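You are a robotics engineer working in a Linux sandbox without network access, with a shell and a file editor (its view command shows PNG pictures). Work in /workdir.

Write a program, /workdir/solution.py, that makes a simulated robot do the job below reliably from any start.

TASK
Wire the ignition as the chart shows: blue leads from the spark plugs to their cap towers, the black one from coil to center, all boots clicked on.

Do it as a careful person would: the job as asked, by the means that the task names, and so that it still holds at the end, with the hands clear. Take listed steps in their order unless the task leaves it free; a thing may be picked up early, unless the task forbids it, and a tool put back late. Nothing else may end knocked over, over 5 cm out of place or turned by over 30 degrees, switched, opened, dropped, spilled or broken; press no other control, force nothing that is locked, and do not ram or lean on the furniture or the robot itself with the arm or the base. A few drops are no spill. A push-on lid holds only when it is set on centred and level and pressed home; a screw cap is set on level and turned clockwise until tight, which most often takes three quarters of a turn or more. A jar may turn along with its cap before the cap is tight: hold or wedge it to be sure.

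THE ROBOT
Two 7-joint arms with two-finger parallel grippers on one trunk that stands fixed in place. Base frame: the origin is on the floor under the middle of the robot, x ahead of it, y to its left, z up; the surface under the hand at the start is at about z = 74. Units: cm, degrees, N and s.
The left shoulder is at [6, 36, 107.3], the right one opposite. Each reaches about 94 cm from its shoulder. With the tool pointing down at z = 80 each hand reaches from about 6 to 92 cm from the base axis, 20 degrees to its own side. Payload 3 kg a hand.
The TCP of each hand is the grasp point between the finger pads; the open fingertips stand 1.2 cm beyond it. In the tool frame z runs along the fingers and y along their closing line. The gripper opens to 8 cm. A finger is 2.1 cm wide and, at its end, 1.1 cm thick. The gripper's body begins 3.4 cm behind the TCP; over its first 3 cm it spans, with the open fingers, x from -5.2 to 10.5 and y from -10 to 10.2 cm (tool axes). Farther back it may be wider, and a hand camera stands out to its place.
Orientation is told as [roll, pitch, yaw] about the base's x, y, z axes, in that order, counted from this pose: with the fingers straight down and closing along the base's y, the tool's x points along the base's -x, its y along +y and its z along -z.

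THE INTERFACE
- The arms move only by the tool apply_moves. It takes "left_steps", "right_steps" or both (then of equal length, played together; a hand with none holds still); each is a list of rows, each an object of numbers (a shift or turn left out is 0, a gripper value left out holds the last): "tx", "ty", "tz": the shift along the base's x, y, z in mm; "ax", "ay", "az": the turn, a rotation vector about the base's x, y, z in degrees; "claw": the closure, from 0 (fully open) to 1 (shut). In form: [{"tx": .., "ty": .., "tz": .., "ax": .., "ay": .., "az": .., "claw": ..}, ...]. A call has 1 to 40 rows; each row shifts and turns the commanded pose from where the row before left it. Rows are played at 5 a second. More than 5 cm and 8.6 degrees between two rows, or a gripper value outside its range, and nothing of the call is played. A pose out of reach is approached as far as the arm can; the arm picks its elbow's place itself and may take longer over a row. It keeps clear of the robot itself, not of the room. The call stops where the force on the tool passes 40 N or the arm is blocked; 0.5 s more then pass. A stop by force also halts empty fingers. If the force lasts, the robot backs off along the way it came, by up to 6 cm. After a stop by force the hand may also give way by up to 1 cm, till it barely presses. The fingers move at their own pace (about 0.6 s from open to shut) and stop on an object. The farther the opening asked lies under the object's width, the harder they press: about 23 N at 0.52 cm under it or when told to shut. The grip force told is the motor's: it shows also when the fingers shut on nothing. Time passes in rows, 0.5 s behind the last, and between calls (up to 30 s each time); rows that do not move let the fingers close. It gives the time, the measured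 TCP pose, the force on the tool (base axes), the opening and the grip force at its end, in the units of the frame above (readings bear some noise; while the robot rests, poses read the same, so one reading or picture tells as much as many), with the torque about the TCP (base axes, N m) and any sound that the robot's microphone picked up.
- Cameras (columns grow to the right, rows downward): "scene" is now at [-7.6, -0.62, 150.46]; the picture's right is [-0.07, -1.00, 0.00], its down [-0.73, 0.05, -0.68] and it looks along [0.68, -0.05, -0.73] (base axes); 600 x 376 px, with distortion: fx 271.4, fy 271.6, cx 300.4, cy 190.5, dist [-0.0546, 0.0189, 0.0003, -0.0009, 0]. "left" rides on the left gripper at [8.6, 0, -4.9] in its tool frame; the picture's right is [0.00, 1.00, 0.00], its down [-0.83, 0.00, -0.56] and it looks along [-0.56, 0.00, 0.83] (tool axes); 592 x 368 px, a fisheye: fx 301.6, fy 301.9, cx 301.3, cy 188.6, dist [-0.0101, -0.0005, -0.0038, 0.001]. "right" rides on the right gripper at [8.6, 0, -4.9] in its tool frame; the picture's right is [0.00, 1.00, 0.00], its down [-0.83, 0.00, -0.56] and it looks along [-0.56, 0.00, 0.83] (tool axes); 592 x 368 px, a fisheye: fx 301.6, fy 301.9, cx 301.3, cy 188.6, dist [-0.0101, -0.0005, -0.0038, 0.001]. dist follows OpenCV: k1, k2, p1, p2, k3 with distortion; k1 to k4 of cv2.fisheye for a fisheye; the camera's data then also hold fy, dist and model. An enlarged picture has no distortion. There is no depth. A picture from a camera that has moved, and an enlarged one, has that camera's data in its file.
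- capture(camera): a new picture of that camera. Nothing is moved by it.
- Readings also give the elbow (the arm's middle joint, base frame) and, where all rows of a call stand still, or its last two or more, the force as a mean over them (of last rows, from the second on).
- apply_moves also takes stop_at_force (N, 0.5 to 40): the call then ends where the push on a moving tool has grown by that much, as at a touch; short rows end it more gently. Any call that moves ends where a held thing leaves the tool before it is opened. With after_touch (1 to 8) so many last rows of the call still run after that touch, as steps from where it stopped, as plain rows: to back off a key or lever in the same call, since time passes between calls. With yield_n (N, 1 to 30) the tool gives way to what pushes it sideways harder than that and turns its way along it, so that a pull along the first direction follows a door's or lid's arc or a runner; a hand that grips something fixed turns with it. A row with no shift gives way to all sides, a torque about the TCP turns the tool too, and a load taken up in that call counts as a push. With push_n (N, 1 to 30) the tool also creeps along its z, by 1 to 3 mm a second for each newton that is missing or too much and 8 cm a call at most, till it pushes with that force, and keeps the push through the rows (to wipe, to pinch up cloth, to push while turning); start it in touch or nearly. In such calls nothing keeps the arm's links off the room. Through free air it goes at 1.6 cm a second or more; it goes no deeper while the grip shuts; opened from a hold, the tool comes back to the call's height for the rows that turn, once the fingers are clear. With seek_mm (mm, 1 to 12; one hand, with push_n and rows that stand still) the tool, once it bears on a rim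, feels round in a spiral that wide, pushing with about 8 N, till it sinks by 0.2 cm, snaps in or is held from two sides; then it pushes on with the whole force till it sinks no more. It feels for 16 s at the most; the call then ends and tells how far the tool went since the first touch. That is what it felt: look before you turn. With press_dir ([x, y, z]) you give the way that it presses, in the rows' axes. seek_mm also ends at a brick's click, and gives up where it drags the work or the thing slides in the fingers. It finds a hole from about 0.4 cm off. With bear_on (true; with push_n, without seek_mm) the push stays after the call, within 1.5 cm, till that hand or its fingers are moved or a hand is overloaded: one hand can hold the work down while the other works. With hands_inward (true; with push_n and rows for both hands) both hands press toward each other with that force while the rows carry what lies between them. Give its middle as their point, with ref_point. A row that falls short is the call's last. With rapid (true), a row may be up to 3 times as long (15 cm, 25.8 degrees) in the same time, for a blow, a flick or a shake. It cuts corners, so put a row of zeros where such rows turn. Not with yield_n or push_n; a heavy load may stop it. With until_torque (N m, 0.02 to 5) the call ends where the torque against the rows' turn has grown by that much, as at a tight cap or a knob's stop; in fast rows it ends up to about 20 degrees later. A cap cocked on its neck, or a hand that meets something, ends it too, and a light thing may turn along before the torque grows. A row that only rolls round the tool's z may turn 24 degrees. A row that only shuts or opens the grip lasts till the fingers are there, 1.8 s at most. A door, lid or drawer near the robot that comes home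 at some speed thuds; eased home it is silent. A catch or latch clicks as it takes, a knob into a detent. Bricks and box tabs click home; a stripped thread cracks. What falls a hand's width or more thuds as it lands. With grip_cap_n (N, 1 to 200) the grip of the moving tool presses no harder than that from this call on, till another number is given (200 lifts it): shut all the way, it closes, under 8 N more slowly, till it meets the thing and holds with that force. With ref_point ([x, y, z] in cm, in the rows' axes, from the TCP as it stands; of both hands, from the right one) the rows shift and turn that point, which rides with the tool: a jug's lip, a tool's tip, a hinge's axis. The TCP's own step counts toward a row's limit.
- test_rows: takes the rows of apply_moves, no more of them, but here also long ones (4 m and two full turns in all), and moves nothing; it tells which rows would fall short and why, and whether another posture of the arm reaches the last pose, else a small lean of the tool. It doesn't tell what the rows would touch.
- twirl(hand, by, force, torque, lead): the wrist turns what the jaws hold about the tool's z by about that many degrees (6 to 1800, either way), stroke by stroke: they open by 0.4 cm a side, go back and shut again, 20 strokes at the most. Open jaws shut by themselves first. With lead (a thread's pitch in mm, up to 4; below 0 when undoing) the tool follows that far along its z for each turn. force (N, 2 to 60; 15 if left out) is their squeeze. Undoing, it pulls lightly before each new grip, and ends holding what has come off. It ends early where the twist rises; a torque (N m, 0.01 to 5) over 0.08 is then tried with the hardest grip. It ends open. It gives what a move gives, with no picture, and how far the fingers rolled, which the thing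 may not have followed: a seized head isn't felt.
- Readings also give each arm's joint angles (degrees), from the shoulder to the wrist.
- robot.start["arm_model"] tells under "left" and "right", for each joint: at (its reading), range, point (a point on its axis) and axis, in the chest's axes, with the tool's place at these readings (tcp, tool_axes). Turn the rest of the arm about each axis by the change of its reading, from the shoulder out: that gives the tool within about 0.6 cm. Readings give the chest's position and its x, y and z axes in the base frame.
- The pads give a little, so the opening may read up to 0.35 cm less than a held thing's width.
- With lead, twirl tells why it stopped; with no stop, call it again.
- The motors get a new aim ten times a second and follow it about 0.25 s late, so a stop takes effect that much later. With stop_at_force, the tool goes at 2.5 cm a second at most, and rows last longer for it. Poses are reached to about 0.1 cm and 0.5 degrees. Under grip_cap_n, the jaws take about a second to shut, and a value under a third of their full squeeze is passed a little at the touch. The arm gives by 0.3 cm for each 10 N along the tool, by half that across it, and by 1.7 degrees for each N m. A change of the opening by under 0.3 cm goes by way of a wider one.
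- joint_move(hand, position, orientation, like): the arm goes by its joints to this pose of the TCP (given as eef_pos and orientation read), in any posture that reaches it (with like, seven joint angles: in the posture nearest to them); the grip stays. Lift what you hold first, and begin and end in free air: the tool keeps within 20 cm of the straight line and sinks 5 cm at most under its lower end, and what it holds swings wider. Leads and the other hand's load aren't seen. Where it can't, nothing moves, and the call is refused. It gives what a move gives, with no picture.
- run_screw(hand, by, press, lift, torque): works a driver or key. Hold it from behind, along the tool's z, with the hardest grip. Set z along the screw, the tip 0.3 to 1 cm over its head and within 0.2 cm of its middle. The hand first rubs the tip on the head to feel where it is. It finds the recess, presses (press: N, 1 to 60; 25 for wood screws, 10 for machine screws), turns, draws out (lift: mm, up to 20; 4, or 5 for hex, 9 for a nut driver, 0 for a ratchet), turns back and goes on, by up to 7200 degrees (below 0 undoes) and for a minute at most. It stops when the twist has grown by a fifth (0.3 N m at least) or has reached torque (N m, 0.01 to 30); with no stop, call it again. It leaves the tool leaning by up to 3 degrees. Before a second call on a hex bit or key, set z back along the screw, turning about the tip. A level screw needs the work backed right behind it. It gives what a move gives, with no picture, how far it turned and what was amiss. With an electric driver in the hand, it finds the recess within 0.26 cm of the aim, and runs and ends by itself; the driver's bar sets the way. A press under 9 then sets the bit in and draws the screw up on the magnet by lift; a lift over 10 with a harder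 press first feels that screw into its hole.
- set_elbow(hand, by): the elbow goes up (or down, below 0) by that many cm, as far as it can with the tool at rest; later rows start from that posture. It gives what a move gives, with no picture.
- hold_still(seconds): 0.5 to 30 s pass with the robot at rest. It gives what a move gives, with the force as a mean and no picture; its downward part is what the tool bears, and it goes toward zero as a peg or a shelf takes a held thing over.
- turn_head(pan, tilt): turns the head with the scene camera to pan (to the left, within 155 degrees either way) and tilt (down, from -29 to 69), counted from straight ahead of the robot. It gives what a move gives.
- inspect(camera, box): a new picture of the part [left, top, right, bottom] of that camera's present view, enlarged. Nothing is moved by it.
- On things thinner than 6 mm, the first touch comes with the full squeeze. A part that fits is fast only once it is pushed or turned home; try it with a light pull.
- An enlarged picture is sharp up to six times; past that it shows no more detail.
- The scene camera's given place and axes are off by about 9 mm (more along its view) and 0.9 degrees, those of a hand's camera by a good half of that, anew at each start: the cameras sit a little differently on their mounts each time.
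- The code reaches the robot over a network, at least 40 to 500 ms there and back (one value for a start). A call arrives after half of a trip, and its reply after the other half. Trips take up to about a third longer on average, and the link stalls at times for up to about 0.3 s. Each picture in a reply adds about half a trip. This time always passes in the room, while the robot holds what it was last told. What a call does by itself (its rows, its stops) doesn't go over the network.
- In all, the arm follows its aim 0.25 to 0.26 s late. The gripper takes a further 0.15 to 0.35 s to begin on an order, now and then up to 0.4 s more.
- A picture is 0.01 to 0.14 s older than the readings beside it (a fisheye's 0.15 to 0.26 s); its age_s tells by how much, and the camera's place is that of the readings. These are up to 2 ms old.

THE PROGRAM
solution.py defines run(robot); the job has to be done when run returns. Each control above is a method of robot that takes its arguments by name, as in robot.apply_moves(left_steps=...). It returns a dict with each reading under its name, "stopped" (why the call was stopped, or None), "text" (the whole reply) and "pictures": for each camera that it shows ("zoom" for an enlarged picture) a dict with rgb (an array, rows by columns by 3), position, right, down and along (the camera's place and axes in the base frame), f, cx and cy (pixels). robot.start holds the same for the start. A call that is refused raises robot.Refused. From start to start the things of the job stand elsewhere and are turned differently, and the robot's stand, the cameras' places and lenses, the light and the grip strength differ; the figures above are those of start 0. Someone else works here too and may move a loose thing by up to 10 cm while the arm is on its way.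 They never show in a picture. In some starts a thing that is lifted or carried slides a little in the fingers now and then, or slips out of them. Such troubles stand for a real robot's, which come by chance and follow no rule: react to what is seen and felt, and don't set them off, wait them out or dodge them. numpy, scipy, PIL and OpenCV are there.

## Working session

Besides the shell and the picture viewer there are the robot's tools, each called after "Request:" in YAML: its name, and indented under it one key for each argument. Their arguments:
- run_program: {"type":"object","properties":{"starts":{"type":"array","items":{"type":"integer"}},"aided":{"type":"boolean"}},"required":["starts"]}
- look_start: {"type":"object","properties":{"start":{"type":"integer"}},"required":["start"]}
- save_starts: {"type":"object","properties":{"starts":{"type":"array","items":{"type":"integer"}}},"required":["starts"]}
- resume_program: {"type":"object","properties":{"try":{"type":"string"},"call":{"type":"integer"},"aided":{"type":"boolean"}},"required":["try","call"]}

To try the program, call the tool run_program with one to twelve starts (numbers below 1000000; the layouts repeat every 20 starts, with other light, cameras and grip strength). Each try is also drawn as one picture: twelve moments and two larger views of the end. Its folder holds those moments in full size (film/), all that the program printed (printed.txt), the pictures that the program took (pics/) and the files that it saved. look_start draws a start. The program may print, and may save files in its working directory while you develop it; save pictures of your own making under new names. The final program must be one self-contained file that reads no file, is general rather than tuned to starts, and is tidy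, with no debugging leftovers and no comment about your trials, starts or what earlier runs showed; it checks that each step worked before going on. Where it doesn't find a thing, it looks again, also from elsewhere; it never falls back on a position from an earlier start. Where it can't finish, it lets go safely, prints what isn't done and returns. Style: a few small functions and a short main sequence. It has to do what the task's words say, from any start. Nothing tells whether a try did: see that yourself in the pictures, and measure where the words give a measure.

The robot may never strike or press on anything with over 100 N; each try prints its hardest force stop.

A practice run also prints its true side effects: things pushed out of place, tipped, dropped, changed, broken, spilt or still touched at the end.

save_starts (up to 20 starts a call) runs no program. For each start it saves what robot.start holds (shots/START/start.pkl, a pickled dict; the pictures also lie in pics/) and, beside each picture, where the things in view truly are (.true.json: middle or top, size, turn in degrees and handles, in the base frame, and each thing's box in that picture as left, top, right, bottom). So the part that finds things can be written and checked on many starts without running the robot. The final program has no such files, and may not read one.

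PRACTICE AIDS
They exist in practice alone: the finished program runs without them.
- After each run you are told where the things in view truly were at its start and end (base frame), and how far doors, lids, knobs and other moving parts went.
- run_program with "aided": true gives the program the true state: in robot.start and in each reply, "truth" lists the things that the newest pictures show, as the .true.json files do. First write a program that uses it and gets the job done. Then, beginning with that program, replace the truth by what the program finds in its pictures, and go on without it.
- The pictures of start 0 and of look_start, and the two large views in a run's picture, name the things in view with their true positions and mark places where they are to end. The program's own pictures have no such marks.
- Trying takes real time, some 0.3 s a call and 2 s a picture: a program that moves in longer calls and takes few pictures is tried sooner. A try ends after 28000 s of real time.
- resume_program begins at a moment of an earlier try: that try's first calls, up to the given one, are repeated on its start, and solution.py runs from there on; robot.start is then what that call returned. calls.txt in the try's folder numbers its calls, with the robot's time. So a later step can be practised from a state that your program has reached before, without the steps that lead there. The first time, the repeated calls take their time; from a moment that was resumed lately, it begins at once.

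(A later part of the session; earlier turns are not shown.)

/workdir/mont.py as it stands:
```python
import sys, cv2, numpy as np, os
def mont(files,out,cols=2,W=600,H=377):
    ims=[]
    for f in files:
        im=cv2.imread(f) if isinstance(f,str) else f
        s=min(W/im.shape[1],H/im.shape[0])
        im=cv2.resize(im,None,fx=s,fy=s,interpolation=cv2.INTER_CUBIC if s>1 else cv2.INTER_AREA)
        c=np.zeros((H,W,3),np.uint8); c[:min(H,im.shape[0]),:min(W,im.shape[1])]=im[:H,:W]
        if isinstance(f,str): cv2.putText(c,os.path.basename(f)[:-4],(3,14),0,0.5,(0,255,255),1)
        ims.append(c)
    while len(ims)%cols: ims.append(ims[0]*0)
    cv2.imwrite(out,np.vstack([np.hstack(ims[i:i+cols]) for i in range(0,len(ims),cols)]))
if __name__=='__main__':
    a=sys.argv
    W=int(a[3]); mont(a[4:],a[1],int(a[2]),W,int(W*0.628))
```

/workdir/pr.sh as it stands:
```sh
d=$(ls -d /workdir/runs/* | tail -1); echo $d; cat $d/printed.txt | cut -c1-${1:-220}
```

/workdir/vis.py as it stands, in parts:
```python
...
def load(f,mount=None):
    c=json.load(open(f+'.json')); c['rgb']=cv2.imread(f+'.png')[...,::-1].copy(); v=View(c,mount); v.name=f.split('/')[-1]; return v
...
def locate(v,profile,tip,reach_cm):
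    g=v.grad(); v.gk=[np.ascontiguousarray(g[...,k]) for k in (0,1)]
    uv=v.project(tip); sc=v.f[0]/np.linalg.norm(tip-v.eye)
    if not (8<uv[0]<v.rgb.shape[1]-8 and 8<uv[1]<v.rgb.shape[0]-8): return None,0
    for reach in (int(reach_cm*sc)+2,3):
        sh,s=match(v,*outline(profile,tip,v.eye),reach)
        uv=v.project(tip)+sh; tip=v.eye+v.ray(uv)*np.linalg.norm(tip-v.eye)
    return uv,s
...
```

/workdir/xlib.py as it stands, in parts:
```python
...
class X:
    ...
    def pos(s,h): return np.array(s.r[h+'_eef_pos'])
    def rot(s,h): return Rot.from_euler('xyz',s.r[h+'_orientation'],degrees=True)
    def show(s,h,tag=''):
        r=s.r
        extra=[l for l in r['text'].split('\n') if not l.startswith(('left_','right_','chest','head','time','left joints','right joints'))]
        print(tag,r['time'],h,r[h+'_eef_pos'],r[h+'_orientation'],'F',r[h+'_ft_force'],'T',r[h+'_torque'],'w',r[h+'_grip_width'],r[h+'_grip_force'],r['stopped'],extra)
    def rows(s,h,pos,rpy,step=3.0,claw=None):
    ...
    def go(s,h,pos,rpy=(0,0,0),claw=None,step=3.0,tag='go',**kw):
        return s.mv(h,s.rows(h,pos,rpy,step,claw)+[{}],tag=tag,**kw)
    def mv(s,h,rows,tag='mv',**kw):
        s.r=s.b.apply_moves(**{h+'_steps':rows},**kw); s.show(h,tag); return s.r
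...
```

View /workdir/v/a.png

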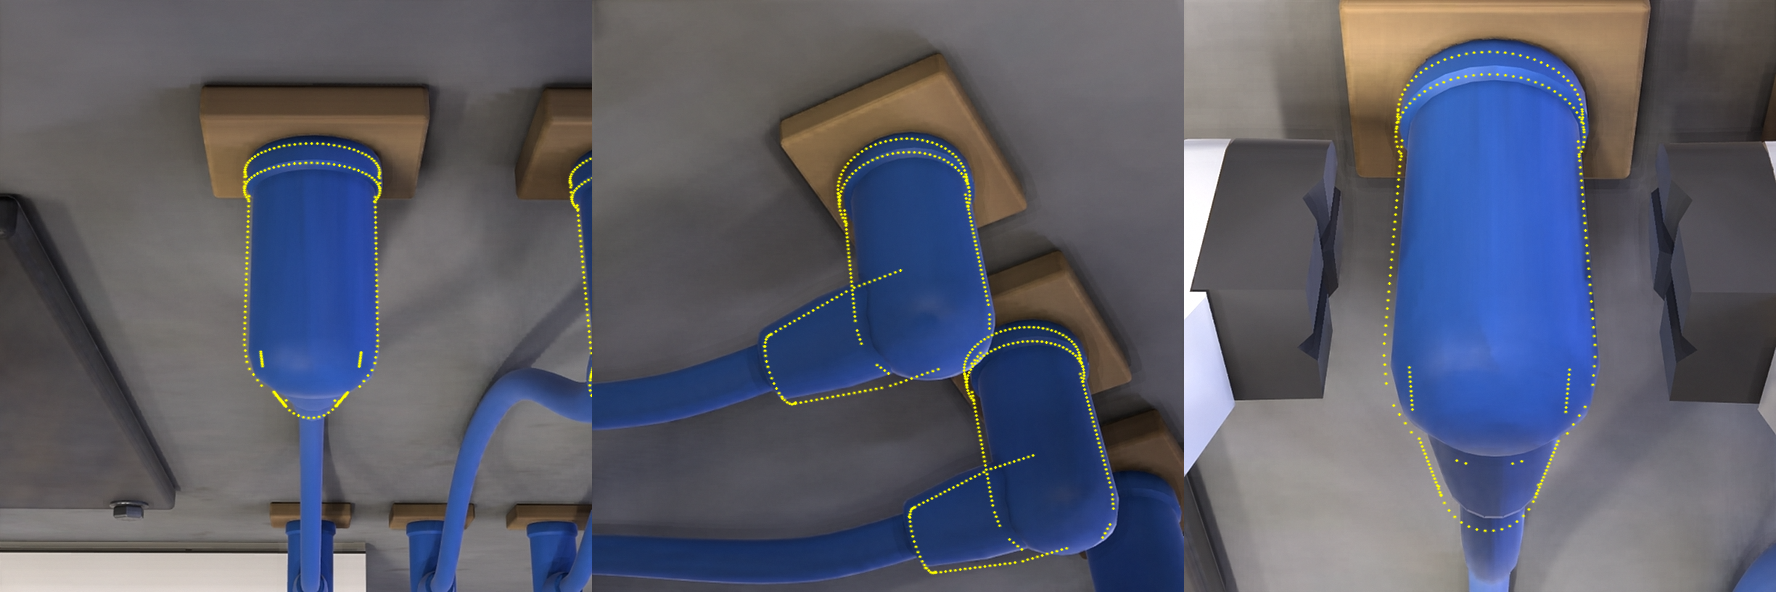

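```bash
cd /workdir; cat >> xlib.py <<'EOF'

T={f'p{i+1}':np.array([55.5,6.5-4.6*i,82.0]) for i in range(6)}
for k,a in zip('153624',range(6)):
    t=np.radians(150-60*a); T['t'+k]=np.array([69.5+5*np.cos(t),-5+5*np.sin(t),87.25])
T['c']=np.array([69.5,-5,89.05]); T['coil']=np.array([70.5,-19.5,87.95])
class Y(X):
    def __init__(s,robot):
        X.__init__(s,robot); s.yaw={h:s.r[h+'_orientation'][2] for h in ('left','right')}
    def path(s,h,pts,claw=None,step=3.0,tag='path',**kw):
        p=s.pos(h); y=s.yaw[h]; y+=(s.r[h+'_orientation'][2]-y+180)%360-180
        fix=(Rot.from_euler('z',y,degrees=True)*s.rot(h).inv()).as_rotvec(degrees=True)
        rows=[]
        for q,yq in pts:
            d=np.array(q)-p; n=int(max(np.linalg.norm(d)/step,abs(yq-y)/(8.4 if np.linalg.norm(d)>0.5 else 8.4)))+1
            rows+=[dict(tx=d[0]*10/n,ty=d[1]*10/n,tz=d[2]*10/n,az=(yq-y)/n) for _ in range(n)]
            p=np.array(q); y=yq
        if np.linalg.norm(fix)>0.6: rows.insert(0,dict(ax=fix[0],ay=fix[1]))
        if claw is not None: rows[0]['claw']=claw
        rows.append({}); s.yaw[h]=y
        for i in range(0,len(rows),40):
            r=s.mv(h,rows[i:i+40],tag=tag,**kw)
            if r['stopped']: break
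        return r
    def pick(s,h,foot,yaw,zc):
        foot=np.array(foot,float); p=s.pos(h)
        s.path(h,[([p[0],p[1],max(p[2],zc)],s.yaw[h]),([foot[0],foot[1],zc],yaw),(foot+[0,0,5.2],yaw)],claw=0.6)
        s.path(h,[(foot+[0,0,2.1],yaw)],step=1.5)
        s.path(h,[(foot+[0,0,2.1],yaw)],tag='fine')
        s.mv(h,[{'claw':1.0},{}],tag='grip'); s.off=s.pos(h)-foot
        s.path(h,[(s.pos(h)+[0,0,2],yaw)],step=1,tag='lift')
    def place(s,h,name,yaw,via=(),click=True,release=True):
        hover=T[name]+[0,0,s.off[2]+0.5]
        s.path(h,list(via)+[(hover+[0,0,2],yaw),(hover,yaw)])
        s.path(h,[(hover,yaw)],tag='fine')
        if click: s.mv(h,[{'tz':-4}]*8,tag='push',stop_at_force=16)
        else: s.mv(h,[{'tz':-4}]*4,tag='set',stop_at_force=4)
        foot=s.pos(h)-[0,0,s.off[2]]
        if release: s.release(h)
        return foot
    def release(s,h):
        s.mv(h,[{'claw':0.6},{}],tag='open')
        s.path(h,[(s.pos(h)+[0,0,5],s.yaw[h])],tag='up')
    def boot(s,h,near):
        r=s.b.capture(camera=h)
        c=[t for t in r['truth'] if 'boot' in t['name']]
        t=min(c,key=lambda t:np.linalg.norm(np.array(t['centre'][:2])-near[:2])); print('boot',t)
        return t['yaw']
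    def scene(s,box=(185,130,375,240)): s.b.inspect(camera='scene',box=list(box))
EOF
cat > ex.py <<'EOF'
def run(robot):
    x=Y(robot); h='left'
    x.go('right',[55,-45,105])
    x.pick(h,[81,16.5,74.6],0,92)
    f=x.place(h,'p1',-150,via=[([77,16,88],-10),([64,12,91],-70)],click=False)
    robot.capture(camera=h)
    x.path(h,[([55,8,92],30)])
    y=x.boot(h,f)
    x.pick(h,f,y,92)
    x.place(h,'p4',20,via=[([55.5,6.5,88],20),([55.5,-7.3,88],20)],release=False)
    x.mv(h,[{'tz':3},{},{}],tag='relax')
    for a in (-5,-5,-5,5,5,5): x.mv(h,[{'az':a},{},{},{}],tag='twist')
    for i in range(5): x.mv(h,[{'tz':1.5},{},{},{}],tag='pull')
    x.mv(h,[{'tz':-4}]*6,tag='push',stop_at_force=16)
    x.release(h)
    x.path(h,[([55,-5,98],0)]); robot.capture(camera=h)
    x.path(h,[([47,18,92],-20)]); y=x.boot(h,np.array([47,16.5]))
    x.pick(h,[47,16.5,74.6],y,86)
    x.place(h,'t4',-170,via=[([50,14,92],-60),([60,6,102],-120),([65,-7,98],-170)])
    x.path(h,[([60,0,104],0)]); robot.capture(camera=h)
    x.path(h,[([55,35,104],0)]); x.scene()
EOF
cat xlib.py ex.py > solution.py
```

```text
(no output)
```

Request:
run_program:
  starts: [3]
  aided: true

```text
start 3: the program ran to its end; ended at 107 s after 55 calls; force stops 0; side effects: none; picture: runs/005_start3/film.png
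truly, at the start (base frame, cm): blue spark lead middle [64.0, 16.5, 75.6]; blue lead boot middle [80.4, 16.5, 76.3], turned 180.0 degrees; blue lead boot middle [47.6, 16.5, 76.3], turned 0.0 degrees; blue spark lead middle [64.0, 21.3, 75.6]; blue lead boot middle [80.4, 21.3, 76.3], turned 180.0 degrees; blue lead boot middle [47.6, 21.3, 76.3], turned 0.0 degrees; blue spark lead middle [64.0, 26.1, 75.6]; blue lead boot middle [80.4, 26.1, 76.3], turned 180.0 degrees; blue lead boot middle [47.6, 26.1, 76.3], turned 0.0 degrees; blue spark lead middle [64.0, 30.9, 75.6]; blue lead boot middle [80.4, 30.9, 76.3], turned 180.0 degrees; blue lead boot middle [47.6, 30.9, 76.3], turned 0.0 degrees; blue spark lead middle [64.0, -33.8, 75.6]; blue lead boot middle [80.4, -33.8, 76.3], turned 180.0 degrees; blue lead boot middle [47.6, -33.8, 76.3], turned 0.0 degrees; blue spark lead middle [64.0, -38.6, 75.6]
truly, at the end (base frame, cm): blue spark lead middle [60.0, 3.1, 77.5]; blue lead boot middle [56.1, -7.1, 81.9], turned 20.0 degrees; blue lead boot middle [50.9, 13.5, 75.0], turned -23.0 degrees; blue spark lead middle [64.0, 21.4, 75.6]; blue lead boot middle [80.4, 21.3, 76.3], turned -180.0 degrees; blue lead boot middle [47.6, 21.4, 76.3], turned 1.0 degrees; blue spark lead middle [64.0, 26.1, 75.6]; blue lead boot middle [80.4, 26.1, 76.3], turned 180.0 degrees; blue lead boot middle [47.6, 26.1, 76.3], turned 0.0 degrees; blue spark lead middle [64.0, 30.9, 75.6]; blue lead boot middle [80.4, 30.9, 76.3], turned 180.0 degrees; blue lead boot middle [47.6, 30.9, 76.3], turned 0.0 degrees; blue spark lead middle [64.0, -33.8, 75.6]; blue lead boot middle [80.4, -33.8, 76.3], turned 180.0 degrees; blue lead boot middle [47.6, -33.8, 76.3], turned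 0.0 degrees; blue spark lead middle [64.0, -38.6, 75.6]
 as the tool got ['heard: snap', "stopped in row 6 (left hand): the force on the tool changed by as much as was asked; the commanded pose now lies on the row's line, as far along as the tool got"]
open 68.8 left [55.55, -7.3, 82.29] [0.1, -0.1, 19.8] F [0.1, 0.2, 0.1] T [0.01, 0.01, -0.02] w 3.2 0.1 None []
up 70.4 left [55.48, -7.37, 87.29] [0.1, -0.1, 19.8] F [1.0, -0.2, 0.4] T [0.04, 0.03, 0.05] w 3.2 0.0 None []
path 72.3 left [55.09, -4.99, 97.94] [0.0, -0.1, 0.2] F [-0.1, 0.6, 0.8] T [0.01, 0.0, 0.01] w 3.2 0.1 None []
path 75.6 left [46.98, 18.0, 91.95] [0.0, 0.1, -20.0] F [0.2, -0.9, -0.5] T [0.04, -0.03, -0.01] w 3.2 0.1 None []
boot {'name': 'blue lead boot', 'centre': [50.9, 13.5, 75.0], 'size': [3.1, 1.9, 3.4], 'yaw': -23.0, 'tilt': 90, 'foot_top_z': [74.0, 76.0]}
path 78.5 left [46.97, 16.49, 79.78] [0.1, 0.2, -23.0] F [-0.2, -0.4, 0.7] T [-0.03, -0.01, 0.02] w 3.2 0.1 None []
path 80.1 left [47.01, 16.48, 76.74] [0.1, 0.2, -23.0] F [-0.4, -0.2, -0.3] T [0.01, -0.04, 0.0] w 3.2 0.0 None []
fine 81.4 left [47.0, 16.49, 76.73] [0.1, 0.2, -23.0] F [0.0, -0.1, -0.3] T [0.03, -0.02, -0.02] w 3.2 0.1 None []
grip 83.3 left [46.98, 16.49, 76.79] [0.0, 0.2, -23.0] F [-1.3, -0.2, 3.4] T [0.0, -0.02, -0.01] w 0.0 23.8 None []
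lift 84.9 left [46.96, 16.48, 78.73] [0.0, 0.2, -23.0] F [-0.4, 0.3, 0.0] T [-0.01, 0.0, -0.01] w 0.0 24.7 None []
path 90.5 left [65.16, -7.58, 89.9] [-0.3, -0.2, -169.8] F [0.1, -1.2, -0.5] T [-0.01, 0.01, 0.0] w 0.0 24.7 None []
fine 91.7 left [65.17, -7.52, 89.89] [-0.2, -0.1, -169.8] F [-0.1, 0.4, 0.6] T [0.03, 0.04, -0.03] w 0.0 25.0 None []
push 94.0 left [65.21, -7.48, 88.48] [-0.2, 0.0, -169.8] F [-0.4, 0.8, 1.9] T [0.0, -0.01, 0.0] w 0.0 24.3 stopped in row 7 (left hand): the force on the tool changed by as much as was asked; the commanded pose now lies on the row's line, as far along as the tool got ["stopped in row 7 (left hand): the force on the tool changed by as much as was asked; the commanded pose now lies on the row's line, as far along as the tool got"]
open 95.9 left [65.21, -7.48, 88.48] [-0.1, 0.0, -169.8] F [0.4, 0.2, 0.0] T [-0.04, 0.01, 0.0] w 3.19 0.1 None []
up 97.3 left [65.17, -7.43, 93.47] [-0.1, 0.0, -170.3] F [0.1, 0.4, -0.8] T [-0.01, 0.01, -0.01] w 3.19 0.0 None []
path 102.5 left [59.92, -0.16, 103.96] [-0.2, -0.2, -0.1] F [-0.8, -0.3, 0.0] T [0.01, 0.02, -0.01] w 3.19 0.1 None []
path 106.5 left [55.04, 35.06, 103.97] [-0.1, -0.1, 0.2] F [0.1, 0.1, -0.1] T [-0.02, -0.04, 0.01] w 3.19 0.0 None []
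```

```bash
cd /workdir; sed -i "s/r\['stopped'\],extra)/(r['stopped'] or '')[:60],[e for e in extra if e!=r['stopped']])/" xlib.py; bash pr.sh 175 | head -42; p=runs/005_start3/pics; python3 mont.py v/a.png 3 600 $(ls $p/*.png | tail -n 6)
```

```text
/workdir/runs/005_start3
go 1.5 right [55.07, -45.04, 104.97] [0.1, 0.0, 0.0] F [1.0, -0.1, 0.7] T [-0.02, 0.02, 0.02] w 8.0 0.0 None []
path 6.0 left [81.07, 16.65, 79.83] [0.0, 0.0, 0.0] F [0.7, -0.6, -0.6] T [0.01, -0.03, 0.01] w 3.19 0.0 None []
path 7.6 left [80.97, 16.42, 76.74] [0.0, 0.0, 0.0] F [0.1, 0.3, 0.0] T [0.0, 0.01, -0.03] w 3.19 0.0 None []
fine 8.8 left [80.99, 16.51, 76.76] [0.0, 0.0, 0.0] F [0.2, 0.1, 0.0] T [-0.02, 0.03, 0.01] w 3.19 0.0 None []
grip 10.6 left [80.99, 16.5, 76.76] [0.0, 0.0, 0.0] F [0.2, -0.6, 0.2] T [0.04, 0.04, 0.02] w 1.71 33.0 None []
lift 12.2 left [80.98, 16.47, 78.71] [0.0, 0.0, 0.0] F [0.0, 0.0, -0.4] T [0.02, -0.04, 0.02] w 1.71 33.1 None []
path 18.1 left [55.49, 6.5, 84.77] [0.1, -0.1, -150.0] F [-0.2, 0.9, 0.2] T [0.02, -0.01, -0.01] w 1.71 33.4 None []
fine 19.4 left [55.47, 6.5, 84.64] [0.1, -0.1, -150.0] F [0.6, 0.9, -0.4] T [0.0, 0.01, -0.03] w 1.71 32.8 None []
set 21.3 left [55.53, 6.51, 83.18] [0.0, -0.1, -150.0] F [1.0, -0.3, -2.7] T [-0.02, -0.01, 0.0] w 1.71 33.3 stopped in row 4 (left hand): the force on the tool changed by as 
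open 22.9 left [55.51, 6.49, 83.3] [0.0, -0.1, -150.0] F [-0.5, 0.0, -0.4] T [0.01, -0.01, 0.02] w 3.24 0.1 None []
up 24.4 left [55.49, 6.51, 88.32] [0.1, -0.1, -150.0] F [0.0, -0.1, -0.4] T [-0.04, 0.01, 0.02] w 3.24 0.1 None []
path 30.2 left [55.06, 8.06, 91.93] [0.0, -0.2, 29.9] F [0.4, -0.4, 0.1] T [0.0, -0.03, 0.0] w 3.24 0.1 None []
boot {'name': 'blue lead boot', 'centre': [56.0, 6.8, 82.8], 'size': [3.1, 1.9, 3.4], 'yaw': 31.0, 'tilt': 0, 'foot_top_z': [81.0, 84.5]}
path 32.6 left [55.57, 6.5, 86.31] [0.0, -0.2, 30.8] F [0.0, 0.6, -0.1] T [-0.01, 0.02, 0.0] w 3.24 0.1 None []
path 34.3 left [55.54, 6.51, 83.11] [-0.1, -0.2, 31.3] F [-0.1, 0.5, 0.0] T [0.0, 0.03, 0.01] w 3.24 0.1 None []
fine 35.5 left [55.53, 6.51, 83.12] [-0.1, -0.2, 31.3] F [1.1, 0.4, 0.4] T [0.0, 0.01, -0.01] w 3.24 0.0 None []
grip 37.1 left [55.53, 6.51, 83.12] [0.0, -0.2, 30.8] F [0.8, 0.9, 0.7] T [0.01, 0.04, 0.02] w 1.73 33.2 None []
lift 38.7 left [55.51, 6.51, 85.19] [0.0, -0.2, 31.3] F [-0.5, 0.1, -0.1] T [0.01, 0.01, 0.04] w 1.73 33.1 None []
path 41.5 left [55.49, -7.23, 84.61] [-0.1, -0.2, 20.1] F [0.2, 0.1, -0.4] T [0.0, 0.04, -0.01] w 1.73 33.4 None []
fine 42.9 left [55.53, -7.32, 84.6] [-0.1, -0.2, 20.1] F [0.7, -0.8, -0.1] T [-0.02, 0.03, 0.04] w 1.73 33.1 None []
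push 45.5 left [55.53, -7.31, 82.27] [0.0, -0.1, 20.1] F [0.0, 0.4, 0.5] T [0.01, 0.05, 0.02] w 1.73 33.6 stopped in row 8 (left hand): the force on the tool changed by as muc
relax 47.0 left [55.53, -7.3, 82.28] [0.0, -0.1, 20.1] F [2.3, -1.6, -4.9] T [-0.02, -0.01, 0.01] w 1.73 32.6 None []
twist 48.6 left [55.54, -7.31, 82.32] [0.0, 0.0, 14.8] F [1.1, -1.8, -5.6] T [-0.03, 0.03, 0.02] w 1.73 33.1 None []
twist 50.3 left [55.54, -7.32, 82.35] [0.0, 0.0, 9.9] F [0.3, -1.3, -5.4] T [0.02, -0.02, -0.02] w 1.73 33.2 None []
twist 51.9 left [55.55, -7.3, 82.39] [0.0, 0.1, 4.8] F [-0.5, 0.4, -5.9] T [-0.02, 0.02, 0.05] w 1.73 32.6 None []
twist 53.5 left [55.55, -7.31, 82.41] [0.1, 0.1, 9.8] F [-0.9, 3.0, -2.7] T [0.03, 0.04, 0.02] w 1.73 32.7 None []
twist 55.2 left [55.55, -7.31, 82.42] [0.3, 0.1, 14.9] F [-1.1, 2.2, -3.8] T [0.0, 0.05, -0.01] w 1.73 33.0 None []
twist 56.8 left [55.54, -7.3, 82.44] [0.2, -0.1, 19.8] F [-0.1, 2.4, -2.9] T [0.06, 0.01, 0.0] w 1.73 32.7 None []
pull 58.5 left [55.54, -7.3, 82.44] [0.2, -0.1, 19.8] F [0.3, 3.1, -5.5] T [0.04, -0.01, 0.01] w 1.73 32.8 None []
pull 60.1 left [55.54, -7.3, 82.51] [0.2, -0.1, 19.8] F [1.3, 2.3, -8.7] T [0.05, -0.01, 0.01] w 1.73 32.5 None []
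pull 61.7 left [55.54, -7.32, 82.92] [0.2, -0.1, 19.8] F [-0.2, 4.4, -3.3] T [0.04, 0.0, 0.02] w 1.73 33.2 None []
pull 63.4 left [55.52, -7.3, 83.07] [0.2, -0.1, 19.8] F [-1.2, 3.7, -2.6] T [0.1, 0.04, 0.02] w 1.73 33.2 None []
pull 65.0 left [55.54, -7.34, 83.31] [0.2, -0.1, 19.8] F [-1.0, 4.0, -0.6] T [0.04, 0.02, 0.02] w 1.73 32.5 None ['heard: pop']
push 67.2 left [55.55, -7.3, 82.28] [0.1, -0.1, 19.8] F [-0.7, 2.4, 0.1] T [0.04, 0.02, 0.02] w 1.73 32.7 stopped in row 6 (left hand): the force on the tool changed by as muc
open 68.8 left [55.55, -7.3, 82.29] [0.1, -0.1, 19.8] F [0.1, 0.2, 0.1] T [0.01, 0.01, -0.02] w 3.2 0.1 None []
up 70.4 left [55.48, -7.37, 87.29] [0.1, -0.1, 19.8] F [1.0, -0.2, 0.4] T [0.04, 0.03, 0.05] w 3.2 0.0 None []
path 72.3 left [55.09, -4.99, 97.94] [0.0, -0.1, 0.2] F [-0.1, 0.6, 0.8] T [0.01, 0.0, 0.01] w 3.2 0.1 None []
path 75.6 left [46.98, 18.0, 91.95] [0.0, 0.1, -20.0] F [0.2, -0.9, -0.5] T [0.04, -0.03, -0.01] w 3.2 0.1 None []
boot {'name': 'blue lead boot', 'centre': [50.9, 13.5, 75.0], 'size': [3.1, 1.9, 3.4], 'yaw': -23.0, 'tilt': 90, 'foot_top_z': [74.0, 76.0]}
path 78.5 left [46.97, 16.49, 79.78] [0.1, 0.2, -23.0] F [-0.2, -0.4, 0.7] T [-0.03, -0.01, 0.02] w 3.2 0.1 None []
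path 80.1 left [47.01, 16.48, 76.74] [0.1, 0.2, -23.0] F [-0.4, -0.2, -0.3] T [0.01, -0.04, 0.0] w 3.2 0.0 None []
```

View /workdir/v/a.png

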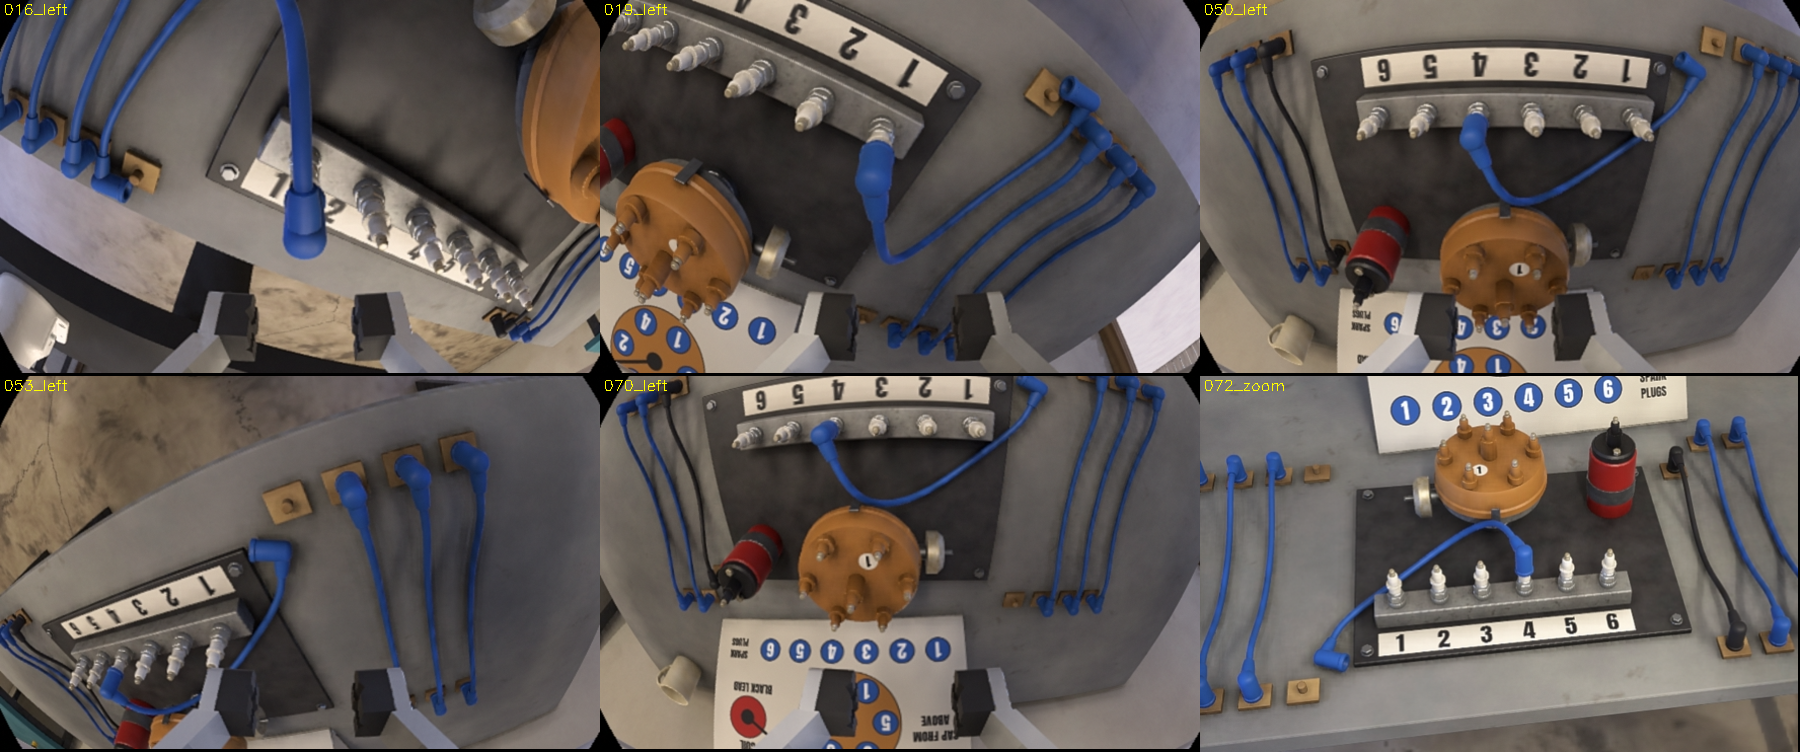

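```bash
cd /workdir; cat > ex.py <<'EOF'
def run(robot):
    x=Y(robot); h='right'
    def tr(tag):
        c=[t for t in x.r.get('truth',[]) if 'boot' in t['name'] and t['centre'][1]<0]
        print('   ',tag,[(t['centre'],t['yaw'],t['tilt']) for t in c])
    x.go('left',[50,30,105])
    x.pick(h,[81,-33.8,74.6],0,92)
    robot.capture(camera='scene')
    for p in [(80,82),(78.5,86),(76,91),(72,96),(67,100),(62,103),(57,105),(56,108),(56,114)]:
        x.path(h,[([p[0],-33.8,p[1]],0)],step=2); tr('')
        if p[0] in (76,67,57): x.scene((330,120,450,230))
    x.path(h,[([58.4,-14.4,130],-45)],step=2)
    for i in range(8):
        x.r=robot.hold_still(seconds=0.5); tr(x.r['time'])
    robot.capture(camera='scene'); robot.capture(camera='right')
    h='left'
    x.go(h,[42,6,104],(0,0,-45),claw=0.4)
    rows=x.rows(h,[45,-1,103],(0,-90,-45))
    print(robot.test_rows(left_steps=rows)['text'])
    x.mv(h,rows+[{}]); print(x.r['left_joint angles'],x.r['left_elbow']); tr('')
    robot.capture(camera='left'); robot.capture(camera='scene')
EOF
cat xlib.py ex.py > solution.py
```

```text
(no output)
```

Request:
run_program:
  starts: [5]
  aided: true

```text
start 5: the program ran to its end; ended at 44 s after 35 calls; force stops 0; side effects: spark lead a is still touched; picture: runs/006_start5/film.png
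truly, at the start (base frame, cm): blue spark lead middle [64.0, 16.5, 75.6]; blue lead boot middle [80.4, 16.5, 76.3], turned 180.0 degrees; blue lead boot middle [47.6, 16.5, 76.3], turned 0.0 degrees; blue spark lead middle [64.0, 21.3, 75.6]; blue lead boot middle [80.4, 21.3, 76.3], turned 180.0 degrees; blue lead boot middle [47.6, 21.3, 76.3], turned 0.0 degrees; blue spark lead middle [64.0, 26.1, 75.6]; blue lead boot middle [80.4, 26.1, 76.3], turned 180.0 degrees; blue lead boot middle [47.6, 26.1, 76.3], turned 0.0 degrees; blue spark lead middle [64.0, 30.9, 75.6]; blue lead boot middle [80.4, 30.9, 76.3], turned 180.0 degrees; blue lead boot middle [47.6, 30.9, 76.3], turned 0.0 degrees; blue spark lead middle [64.0, -33.8, 75.6]; blue lead boot middle [80.4, -33.8, 76.3], turned 180.0 degrees; blue lead boot middle [47.6, -33.8, 76.3], turned 0.0 degrees; blue spark lead middle [64.0, -38.6, 75.6]
truly, at the end (base frame, cm): blue spark lead middle [64.0, 16.5, 75.6]; blue lead boot middle [80.4, 16.5, 76.3], turned 180.0 degrees; blue lead boot middle [47.6, 16.5, 76.3], turned 0.0 degrees; blue spark lead middle [64.0, 21.3, 75.6]; blue lead boot middle [80.4, 21.3, 76.3], turned 180.0 degrees; blue lead boot middle [47.6, 21.3, 76.3], turned 0.0 degrees; blue spark lead middle [64.0, 26.1, 75.6]; blue lead boot middle [80.4, 26.1, 76.3], turned 180.0 degrees; blue lead boot middle [47.6, 26.1, 76.3], turned 0.0 degrees; blue spark lead middle [64.0, 30.9, 75.6]; blue lead boot middle [80.4, 30.9, 76.3], turned 180.0 degrees; blue lead boot middle [47.6, 30.9, 76.3], turned 0.0 degrees; blue spark lead middle [52.0, -8.0, 119.0]; blue lead boot middle [58.0, -13.8, 129.8], turned 136.0 degrees; blue lead boot middle [50.6, -6.7, 102.9], turned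 136.0 degrees; blue spark lead middle [64.0, -38.6, 75.6]
79.0, 1), ([45.9, -33.8, 76.9], -1.0, 50)]
path 19.1 right [66.91, -33.7, 99.92] [0.0, 0.0, 0.0] F [-0.2, 0.4, -1.0] T [-0.01, -0.03, -0.02] w 1.73 24.2  []
     [([66.3, -33.7, 99.6], -179.0, 1), ([45.5, -33.8, 76.8], 0.0, 64)]
path 20.6 right [61.99, -33.8, 102.99] [0.0, 0.0, 0.0] F [0.5, -0.4, -0.8] T [0.02, -0.04, -0.02] w 1.73 23.7  []
     [([61.4, -33.8, 102.7], -179.0, 1), ([45.3, -33.8, 77.2], -1.0, 75)]
path 22.0 right [57.17, -33.93, 105.08] [0.0, -0.1, 0.0] F [0.2, 0.2, -0.7] T [0.01, -0.03, -0.02] w 1.73 24.2  []
     [([56.6, -33.9, 104.8], -179.0, 1), ([45.9, -33.9, 77.9], -173.0, 93)]
path 23.3 right [55.96, -33.7, 108.05] [0.0, 0.0, 0.0] F [0.1, -0.8, -0.1] T [0.0, -0.03, 0.01] w 1.73 24.2  []
     [([55.4, -33.7, 107.7], -179.0, 1), ([45.7, -33.9, 80.7], 178.0, 96)]
path 24.6 right [55.93, -33.86, 113.93] [0.0, 0.0, 0.0] F [0.0, -0.1, -0.2] T [-0.01, -0.05, 0.0] w 1.73 24.2  []
     [([55.3, -33.9, 113.6], -179.0, 1), ([44.6, -34.1, 86.8], 178.0, 93)]
path 28.0 right [58.44, -14.25, 130.13] [-0.1, -0.1, -45.0] F [-0.5, 0.0, -0.3] T [-0.03, -0.02, -0.03] w 1.73 23.5  []
    29.1 [([58.0, -13.8, 129.8], 136.0, 1), ([50.4, -7.4, 102.9], 118.0, 95)]
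    30.1 [([58.0, -13.8, 129.8], 136.0, 1), ([50.5, -7.0, 102.9], 127.0, 94)]
    31.2 [([58.0, -13.8, 129.8], 136.0, 1), ([50.5, -7.0, 102.9], 127.0, 94)]
    32.3 [([58.0, -13.8, 129.8], 136.0, 1), ([50.5, -7.0, 102.9], 127.0, 94)]
    33.3 [([58.0, -13.8, 129.8], 136.0, 1), ([50.5, -7.0, 102.9], 127.0, 94)]
    34.4 [([58.0, -13.8, 129.8], 136.0, 1), ([50.5, -7.0, 102.9], 127.0, 94)]
    35.4 [([58.0, -13.8, 129.8], 136.0, 1), ([50.5, -7.0, 102.9], 127.0, 94)]
    36.5 [([58.0, -13.8, 129.8], 136.0, 1), ([50.5, -7.0, 102.9], 127.0, 94)]
go 39.3 left [42.04, 5.93, 104.14] [-0.1, 0.0, -45.0] F [-0.2, 0.9, 0.7] T [0.02, 0.01, 0.01] w 4.83 0.0  []
left hand would fall short: row 12, 13 (row 12: joint 5 at its end (1 is at the shoulder); short by 0.6 cm and 7.0 degrees; no clear posture reaches the last pose from here; it does with the tool turned by [0.0, 0.0, -15.0] degrees about the base axes)
mv 44.2 left [44.59, 0.19, 103.11] [-0.5, -76.6, -44.4] F [-0.1, 0.6, -0.1] T [0.0, -0.01, -0.03] w 4.83 0.0  ['left hand out of reach, approached as far as the arm can: row 12 (row 12: joint 5 at its end (1 is at the shoulder); short by 0.5 cm and 7.0 degrees)']
[-35.1, -71.7, 87.5, 152.1, 164.1, 49.5, -98.3] [-13.57, 12.08, 117.54]
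     [([58.0, -13.8, 129.8], 136.0, 0), ([50.6, -6.7, 102.9], 135.0, 94)]
```

```bash
cd /workdir; bash pr.sh 175 | sed -n 8,16p; p=runs/006_start5/pics; python3 mont.py v/a.png 3 600 $(ls $p/*.png | tail -n 7) runs/006_start5/film/11*.png
```

```text
path 13.2 right [79.85, -33.76, 82.05] [0.0, 0.0, 0.0] F [-0.2, 0.0, 0.0] T [0.02, -0.01, -0.02] w 1.73 23.9  []
     [([79.3, -33.8, 81.7], -179.0, 1), ([47.7, -33.8, 76.3], 0.0, 0)]
path 14.6 right [78.6, -33.73, 85.92] [0.0, 0.0, 0.0] F [0.1, -0.6, -0.6] T [0.02, -0.04, 0.0] w 1.73 24.1  []
     [([78.0, -33.8, 85.6], -179.0, 1), ([47.6, -33.8, 76.4], 0.0, 2)]
path 15.9 right [75.98, -33.63, 90.92] [0.0, 0.0, 0.0] F [0.5, 0.4, 0.4] T [0.01, -0.01, -0.01] w 1.73 23.7  []
     [([75.4, -33.6, 90.6], -179.0, 1), ([47.2, -33.8, 76.6], 0.0, 14)]
path 17.6 right [72.01, -33.99, 96.09] [0.0, 0.0, 0.0] F [0.3, -0.1, -1.1] T [-0.01, 0.01, 0.01] w 1.73 23.5  []
     [([71.4, -34.0, 95.8], -179.0, 1), ([45.9, -33.8, 76.9], -1.0, 50)]
path 19.1 right [66.91, -33.7, 99.92] [0.0, 0.0, 0.0] F [-0.2, 0.4, -1.0] T [-0.01, -0.03, -0.02] w 1.73 24.2  []
```

View /workdir/v/a.png

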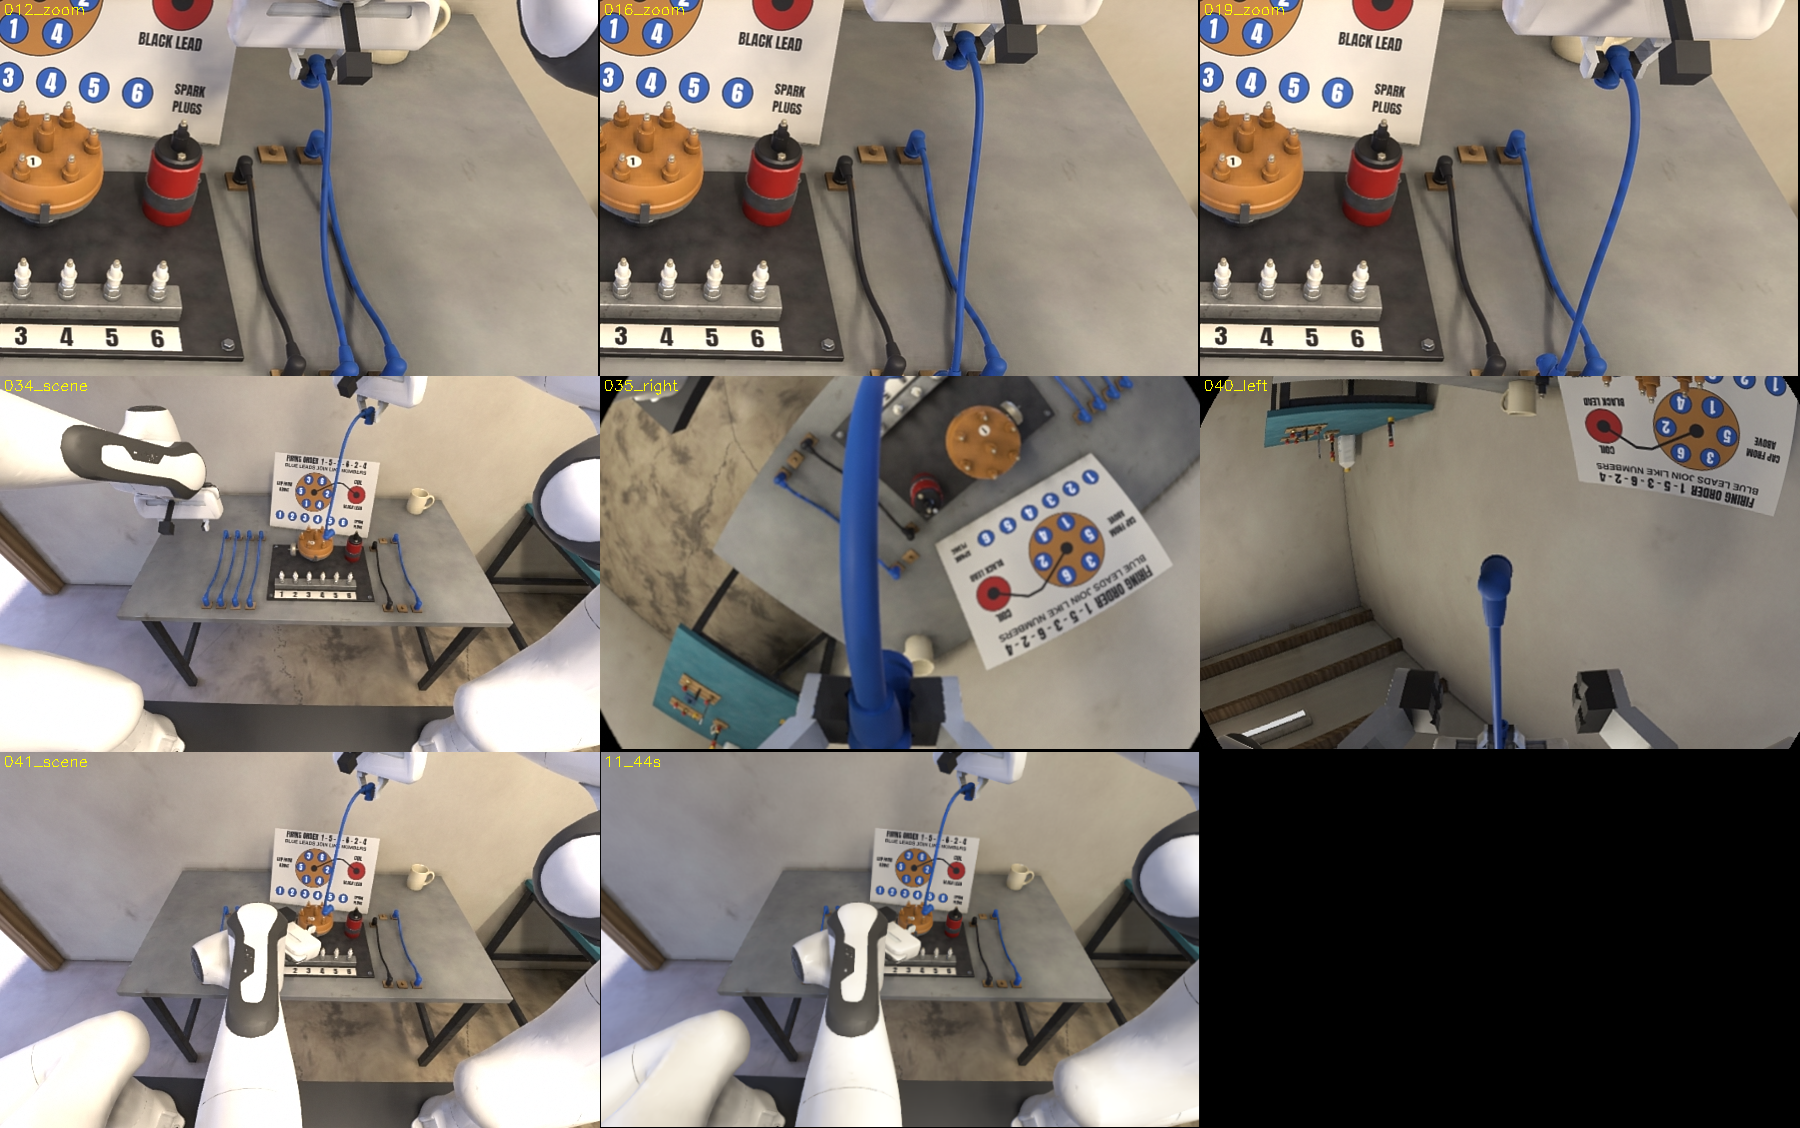

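```bash
cd /workdir; cat > ex.py <<'EOF'
import numpy as np, cv2
from scipy.spatial.transform import Rotation as Rot
np.set_printoptions(precision=2,suppress=True,linewidth=200)
T={f'p{i+1}':np.array([55.5,6.5-4.6*i,82.0]) for i in range(6)}
for k,a in zip('153624',range(6)):
    t=np.radians(150-60*a); T['t'+k]=np.array([69.5+5*np.cos(t),-5+5*np.sin(t),87.25])
T['c']=np.array([69.5,-5,89.05]); T['coil']=np.array([70.5,-19.5,87.95])
SIDE={'left':1,'right':-1}
def turn(yaw=0,pitch=0): return Rot.from_euler('yz',[pitch,yaw],degrees=True)
def split(R,h):
    q=R.as_quat(); yaw=np.degrees(2*np.arctan2(q[2],q[3])); yaw=(yaw+85*SIDE[h]+180)%360-180-85*SIDE[h]
    return np.r_[yaw,(turn(-yaw)*R).as_rotvec(degrees=True)]
def join(a): return turn(a[0])*Rot.from_rotvec(a[1:],degrees=True)
class Z:
    def __init__(s,robot): s.b=robot; s.r=robot.start; s.tilt={}
    def pos(s,h): return np.array(s.r[h+'_eef_pos'])
    def rot(s,h): return Rot.from_euler('xyz',s.r[h+'_orientation'],degrees=True)
    def send(s,tag,rows,**kw):
        s.r=r=s.b.apply_moves(**{h+'_steps':v for h,v in rows.items()},**kw)
        extra=[l[:130] for l in r['text'].split('\n') if not l.startswith(('left_','right_','chest','head','time','left joints','right joints')) and 'as was asked' not in l]
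        if extra or tag in('push','grip'): print(tag,r['time'],[(h,r[h+'_eef_pos'],r[h+'_orientation'],r[h+'_grip_width'],[int(a) for a in r[h+'_joint angles']]) for h in rows],extra)
        return r
    def go(s,*legs,claw=None,step=4.0,tag='go',**kw):
        hs={h for l in legs for h in l}; cur={h:(s.pos(h),split(s.rot(h),h)) for h in hs}; rows={h:[] for h in hs}
        for leg in legs:
            to={h:(np.array(leg[h][0],float),split(leg[h][1],h)) if h in leg else cur[h] for h in hs}
            n=int(max(max(np.linalg.norm(to[h][0]-cur[h][0])/step,np.linalg.norm(to[h][1]-cur[h][1])/8.2) for h in hs))+1
            for h in hs:
                d=(to[h][0]-cur[h][0])*10/n; R=[join(a) for a in np.linspace(cur[h][1],to[h][1],n+1)]
                for a,b in zip(R,R[1:]): rows[h].append(dict(zip(('tx','ty','tz','ax','ay','az'),map(float,np.r_[d,(b*a.inv()).as_rotvec(degrees=True)]))))
            cur=to
        for h in hs:
            if claw is not None: rows[h][0]['claw']=claw
        for i in range(0,len(rows[h]),40):
            r=s.send(tag,{h:v[i:i+40] for h,v in rows.items()},**kw)
            if r['stopped']: raise RuntimeError(r['stopped'])
    def at(s,h,foot,yaw,up=0): return (np.array(foot,float)+[0,0,2.1+up],turn(yaw,s.tilt.get(h,0)))
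    def rise(s,h,dz): return (s.pos(h)+[0,0,dz],s.rot(h))
    def pick(s,feet):
        s.go({h:s.at(h,f,0,12) for h,f in feet.items()},{h:s.at(h,f,0,3) for h,f in feet.items()},claw=0.6)
        s.go({h:s.at(h,f,0) for h,f in feet.items()},step=1.5)
        s.go({h:s.at(h,f,0) for h,f in feet.items()})
        s.send('grip',{h:[{'claw':1.0},{}] for h in feet})
        s.go({h:s.rise(h,2) for h in feet},step=1)
    def push(s,h,name,yaw):
        s.go({h:s.at(h,T[name],yaw,0.5)})
        s.go({h:s.at(h,T[name],yaw,0.5)})
        s.send('push',{h:[{'tz':-4}]*8},stop_at_force=16)
        s.send('open',{h:[{'claw':0.6}]})
    def home(s,h): return ([52,34*SIDE[h],102],turn())
    def scene(s,box=(225,125,385,235)): s.b.inspect(camera='scene',box=list(box))
def lead(x,y,P,Q,al,be,far=81):
    A,B=('left','right') if y>0 else ('right','left'); sg=SIDE[A]
    x.tilt={B:-15}
    x.go({A:([far-6,y,97],turn()),B:([45,y-22*sg,100],turn())})
    x.pick({A:[far,y,74.6],B:[47,y,74.6]})
    wait=T[P]+[19,19*sg,6] if P!='c' else T[P]+[5,-23,0]
    wy=45*sg if P!='c' else -80
    x.go({A:x.at(A,[far-1,y,90],0),B:x.at(B,[48,y,88],0)},{A:x.at(A,wait+[0,0,3],wy),B:x.at(B,T[P],al,5)},{A:x.at(A,wait,wy),B:x.at(B,T[P],al,2)})
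    x.push(B,P,al)
    x.go({B:x.rise(B,6)},{B:x.rise(B,12)},{B:x.home(B)})
    yaw=be-180; out=np.array([np.cos(np.radians(be)),np.sin(np.radians(be)),0])
    x.go({A:x.at(A,T[Q]+[-3,0,13],(wy+yaw)/2)},{A:x.at(A,T[Q]+out*3,yaw,9)},{A:x.at(A,T[Q],yaw,3)})
    x.push(A,Q,yaw)
    x.go({A:x.rise(A,6)},{A:([66,-3,106],turn())}); x.b.capture(camera=A)
    x.go({A:x.home(A)}); x.scene()
def run(robot):
    x=Z(robot)
    lead(x,16.5,'p3','t3',30,100)
    lead(x,-33.8,'p6','t6',0,280)
    x.tilt={}; h='right'
    x.pick({h:[47,-38.6,74.6]}); x.go({h:x.at(h,[47.2,-33.8,74.6],-8,1.8)}); x.go({h:x.at(h,[47,-33.8,74.6],0,1.5)}); x.send('set',{h:[{'tz':-4}]*4},stop_at_force=4); x.send('open',{h:[{'claw':0.6}]}); x.go({h:x.rise(h,15)}); x.b.capture(camera=h)
    A,B='right','left'
    pick=x.pick
    x.pick=lambda f: pick({'right':[81,-38.6,74.6],'left':[47,-33.8,74.6]})
    lead(x,-36,'p5','t5',25,125)
    x.pick=pick
    lead(x,21.3,'p2','t2',-25,240)
    lead(x,26.1,'p1','t1',30,110)
    lead(x,30.9,'p4','t4',-25,250)
    lead(x,-29,'c','coil',-60,0,far=76)
EOF
cp ex.py solution.py; python3 -c "
from vis import *
import pickle
m,_=pickle.load(open('ba0.pkl','rb'))
v=load('shots/0/pics/000_right',np.zeros(6))
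for uv in [(351,25),(336,231),(308,25),(306,255)]: print(v.at(uv,76.5))
"
```

```text
[ 45.61 -29.02  76.5 ]
[ 74.65 -29.1   76.5 ]
[ 45.77 -33.65  76.5 ]
[ 79.91 -33.58  76.5 ]
```

```bash
cd /workdir; cat >> vis.py <<'EOF'
BAR=[(3.4,0,0),(3.38,.3,0),(3.2,.65,0),(2.9,.86,0),(2.6,.9,0),(.38,.9,0),(.3,.98,1),(0,.98,1),(0,0,0)]
EOF
python3 -c "
from vis import *
import pickle
m,_=pickle.load(open('ba0.pkl','rb'))
for f,uv in [('004_left',(62,45)),('004_left',(26,50)),('022_left',(73,163)),('004_left',(128,250))]:
  v=load('runs/003_start0/pics/'+f,m); print(v.at(uv,74.5))
import glob
for s in range(6):
  v=load(f'shots/{s}/pics/000_right')
  o=[]
  for g in ([76,-29,74.6],[81,-33.8,74.6],[47,-29,74.6],[47,-33.8,74.6]):
    uv,sc=locate(v,BAR,np.array(g),1.8)
    o.append(None if uv is None else v.at(uv,74.6)[:2])
  print(o)
"
```

```text
[ 46.88 -29.74  74.5 ]
[ 45.77 -36.57  74.5 ]
[ 46.86 -29.3   74.5 ]
[ 76.65 -29.77  74.5 ]
[array([ 75.16, -29.1 ]), array([ 80.2 , -33.99]), array([ 45.82, -28.97]), array([ 45.81, -33.74])]
[array([ 75.12, -29.47]), array([ 80.11, -34.33]), array([ 46.32, -29.3 ]), array([ 46.29, -34.05])]
[array([ 76.03, -28.86]), array([ 81.27, -33.83]), array([ 46.38, -28.8 ]), array([ 46.35, -33.62])]
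[array([ 76.51, -29.29]), array([ 81.6 , -34.25]), array([ 47.08, -29.24]), array([ 47.03, -34.06])]
[array([ 76.13, -28.21]), array([ 81.06, -33.07]), array([ 46.72, -28.12]), array([ 46.66, -32.98])]
[array([ 76.1 , -29.87]), array([ 81.24, -34.83]), array([ 46.64, -29.85]), array([ 46.59, -34.72])]
```

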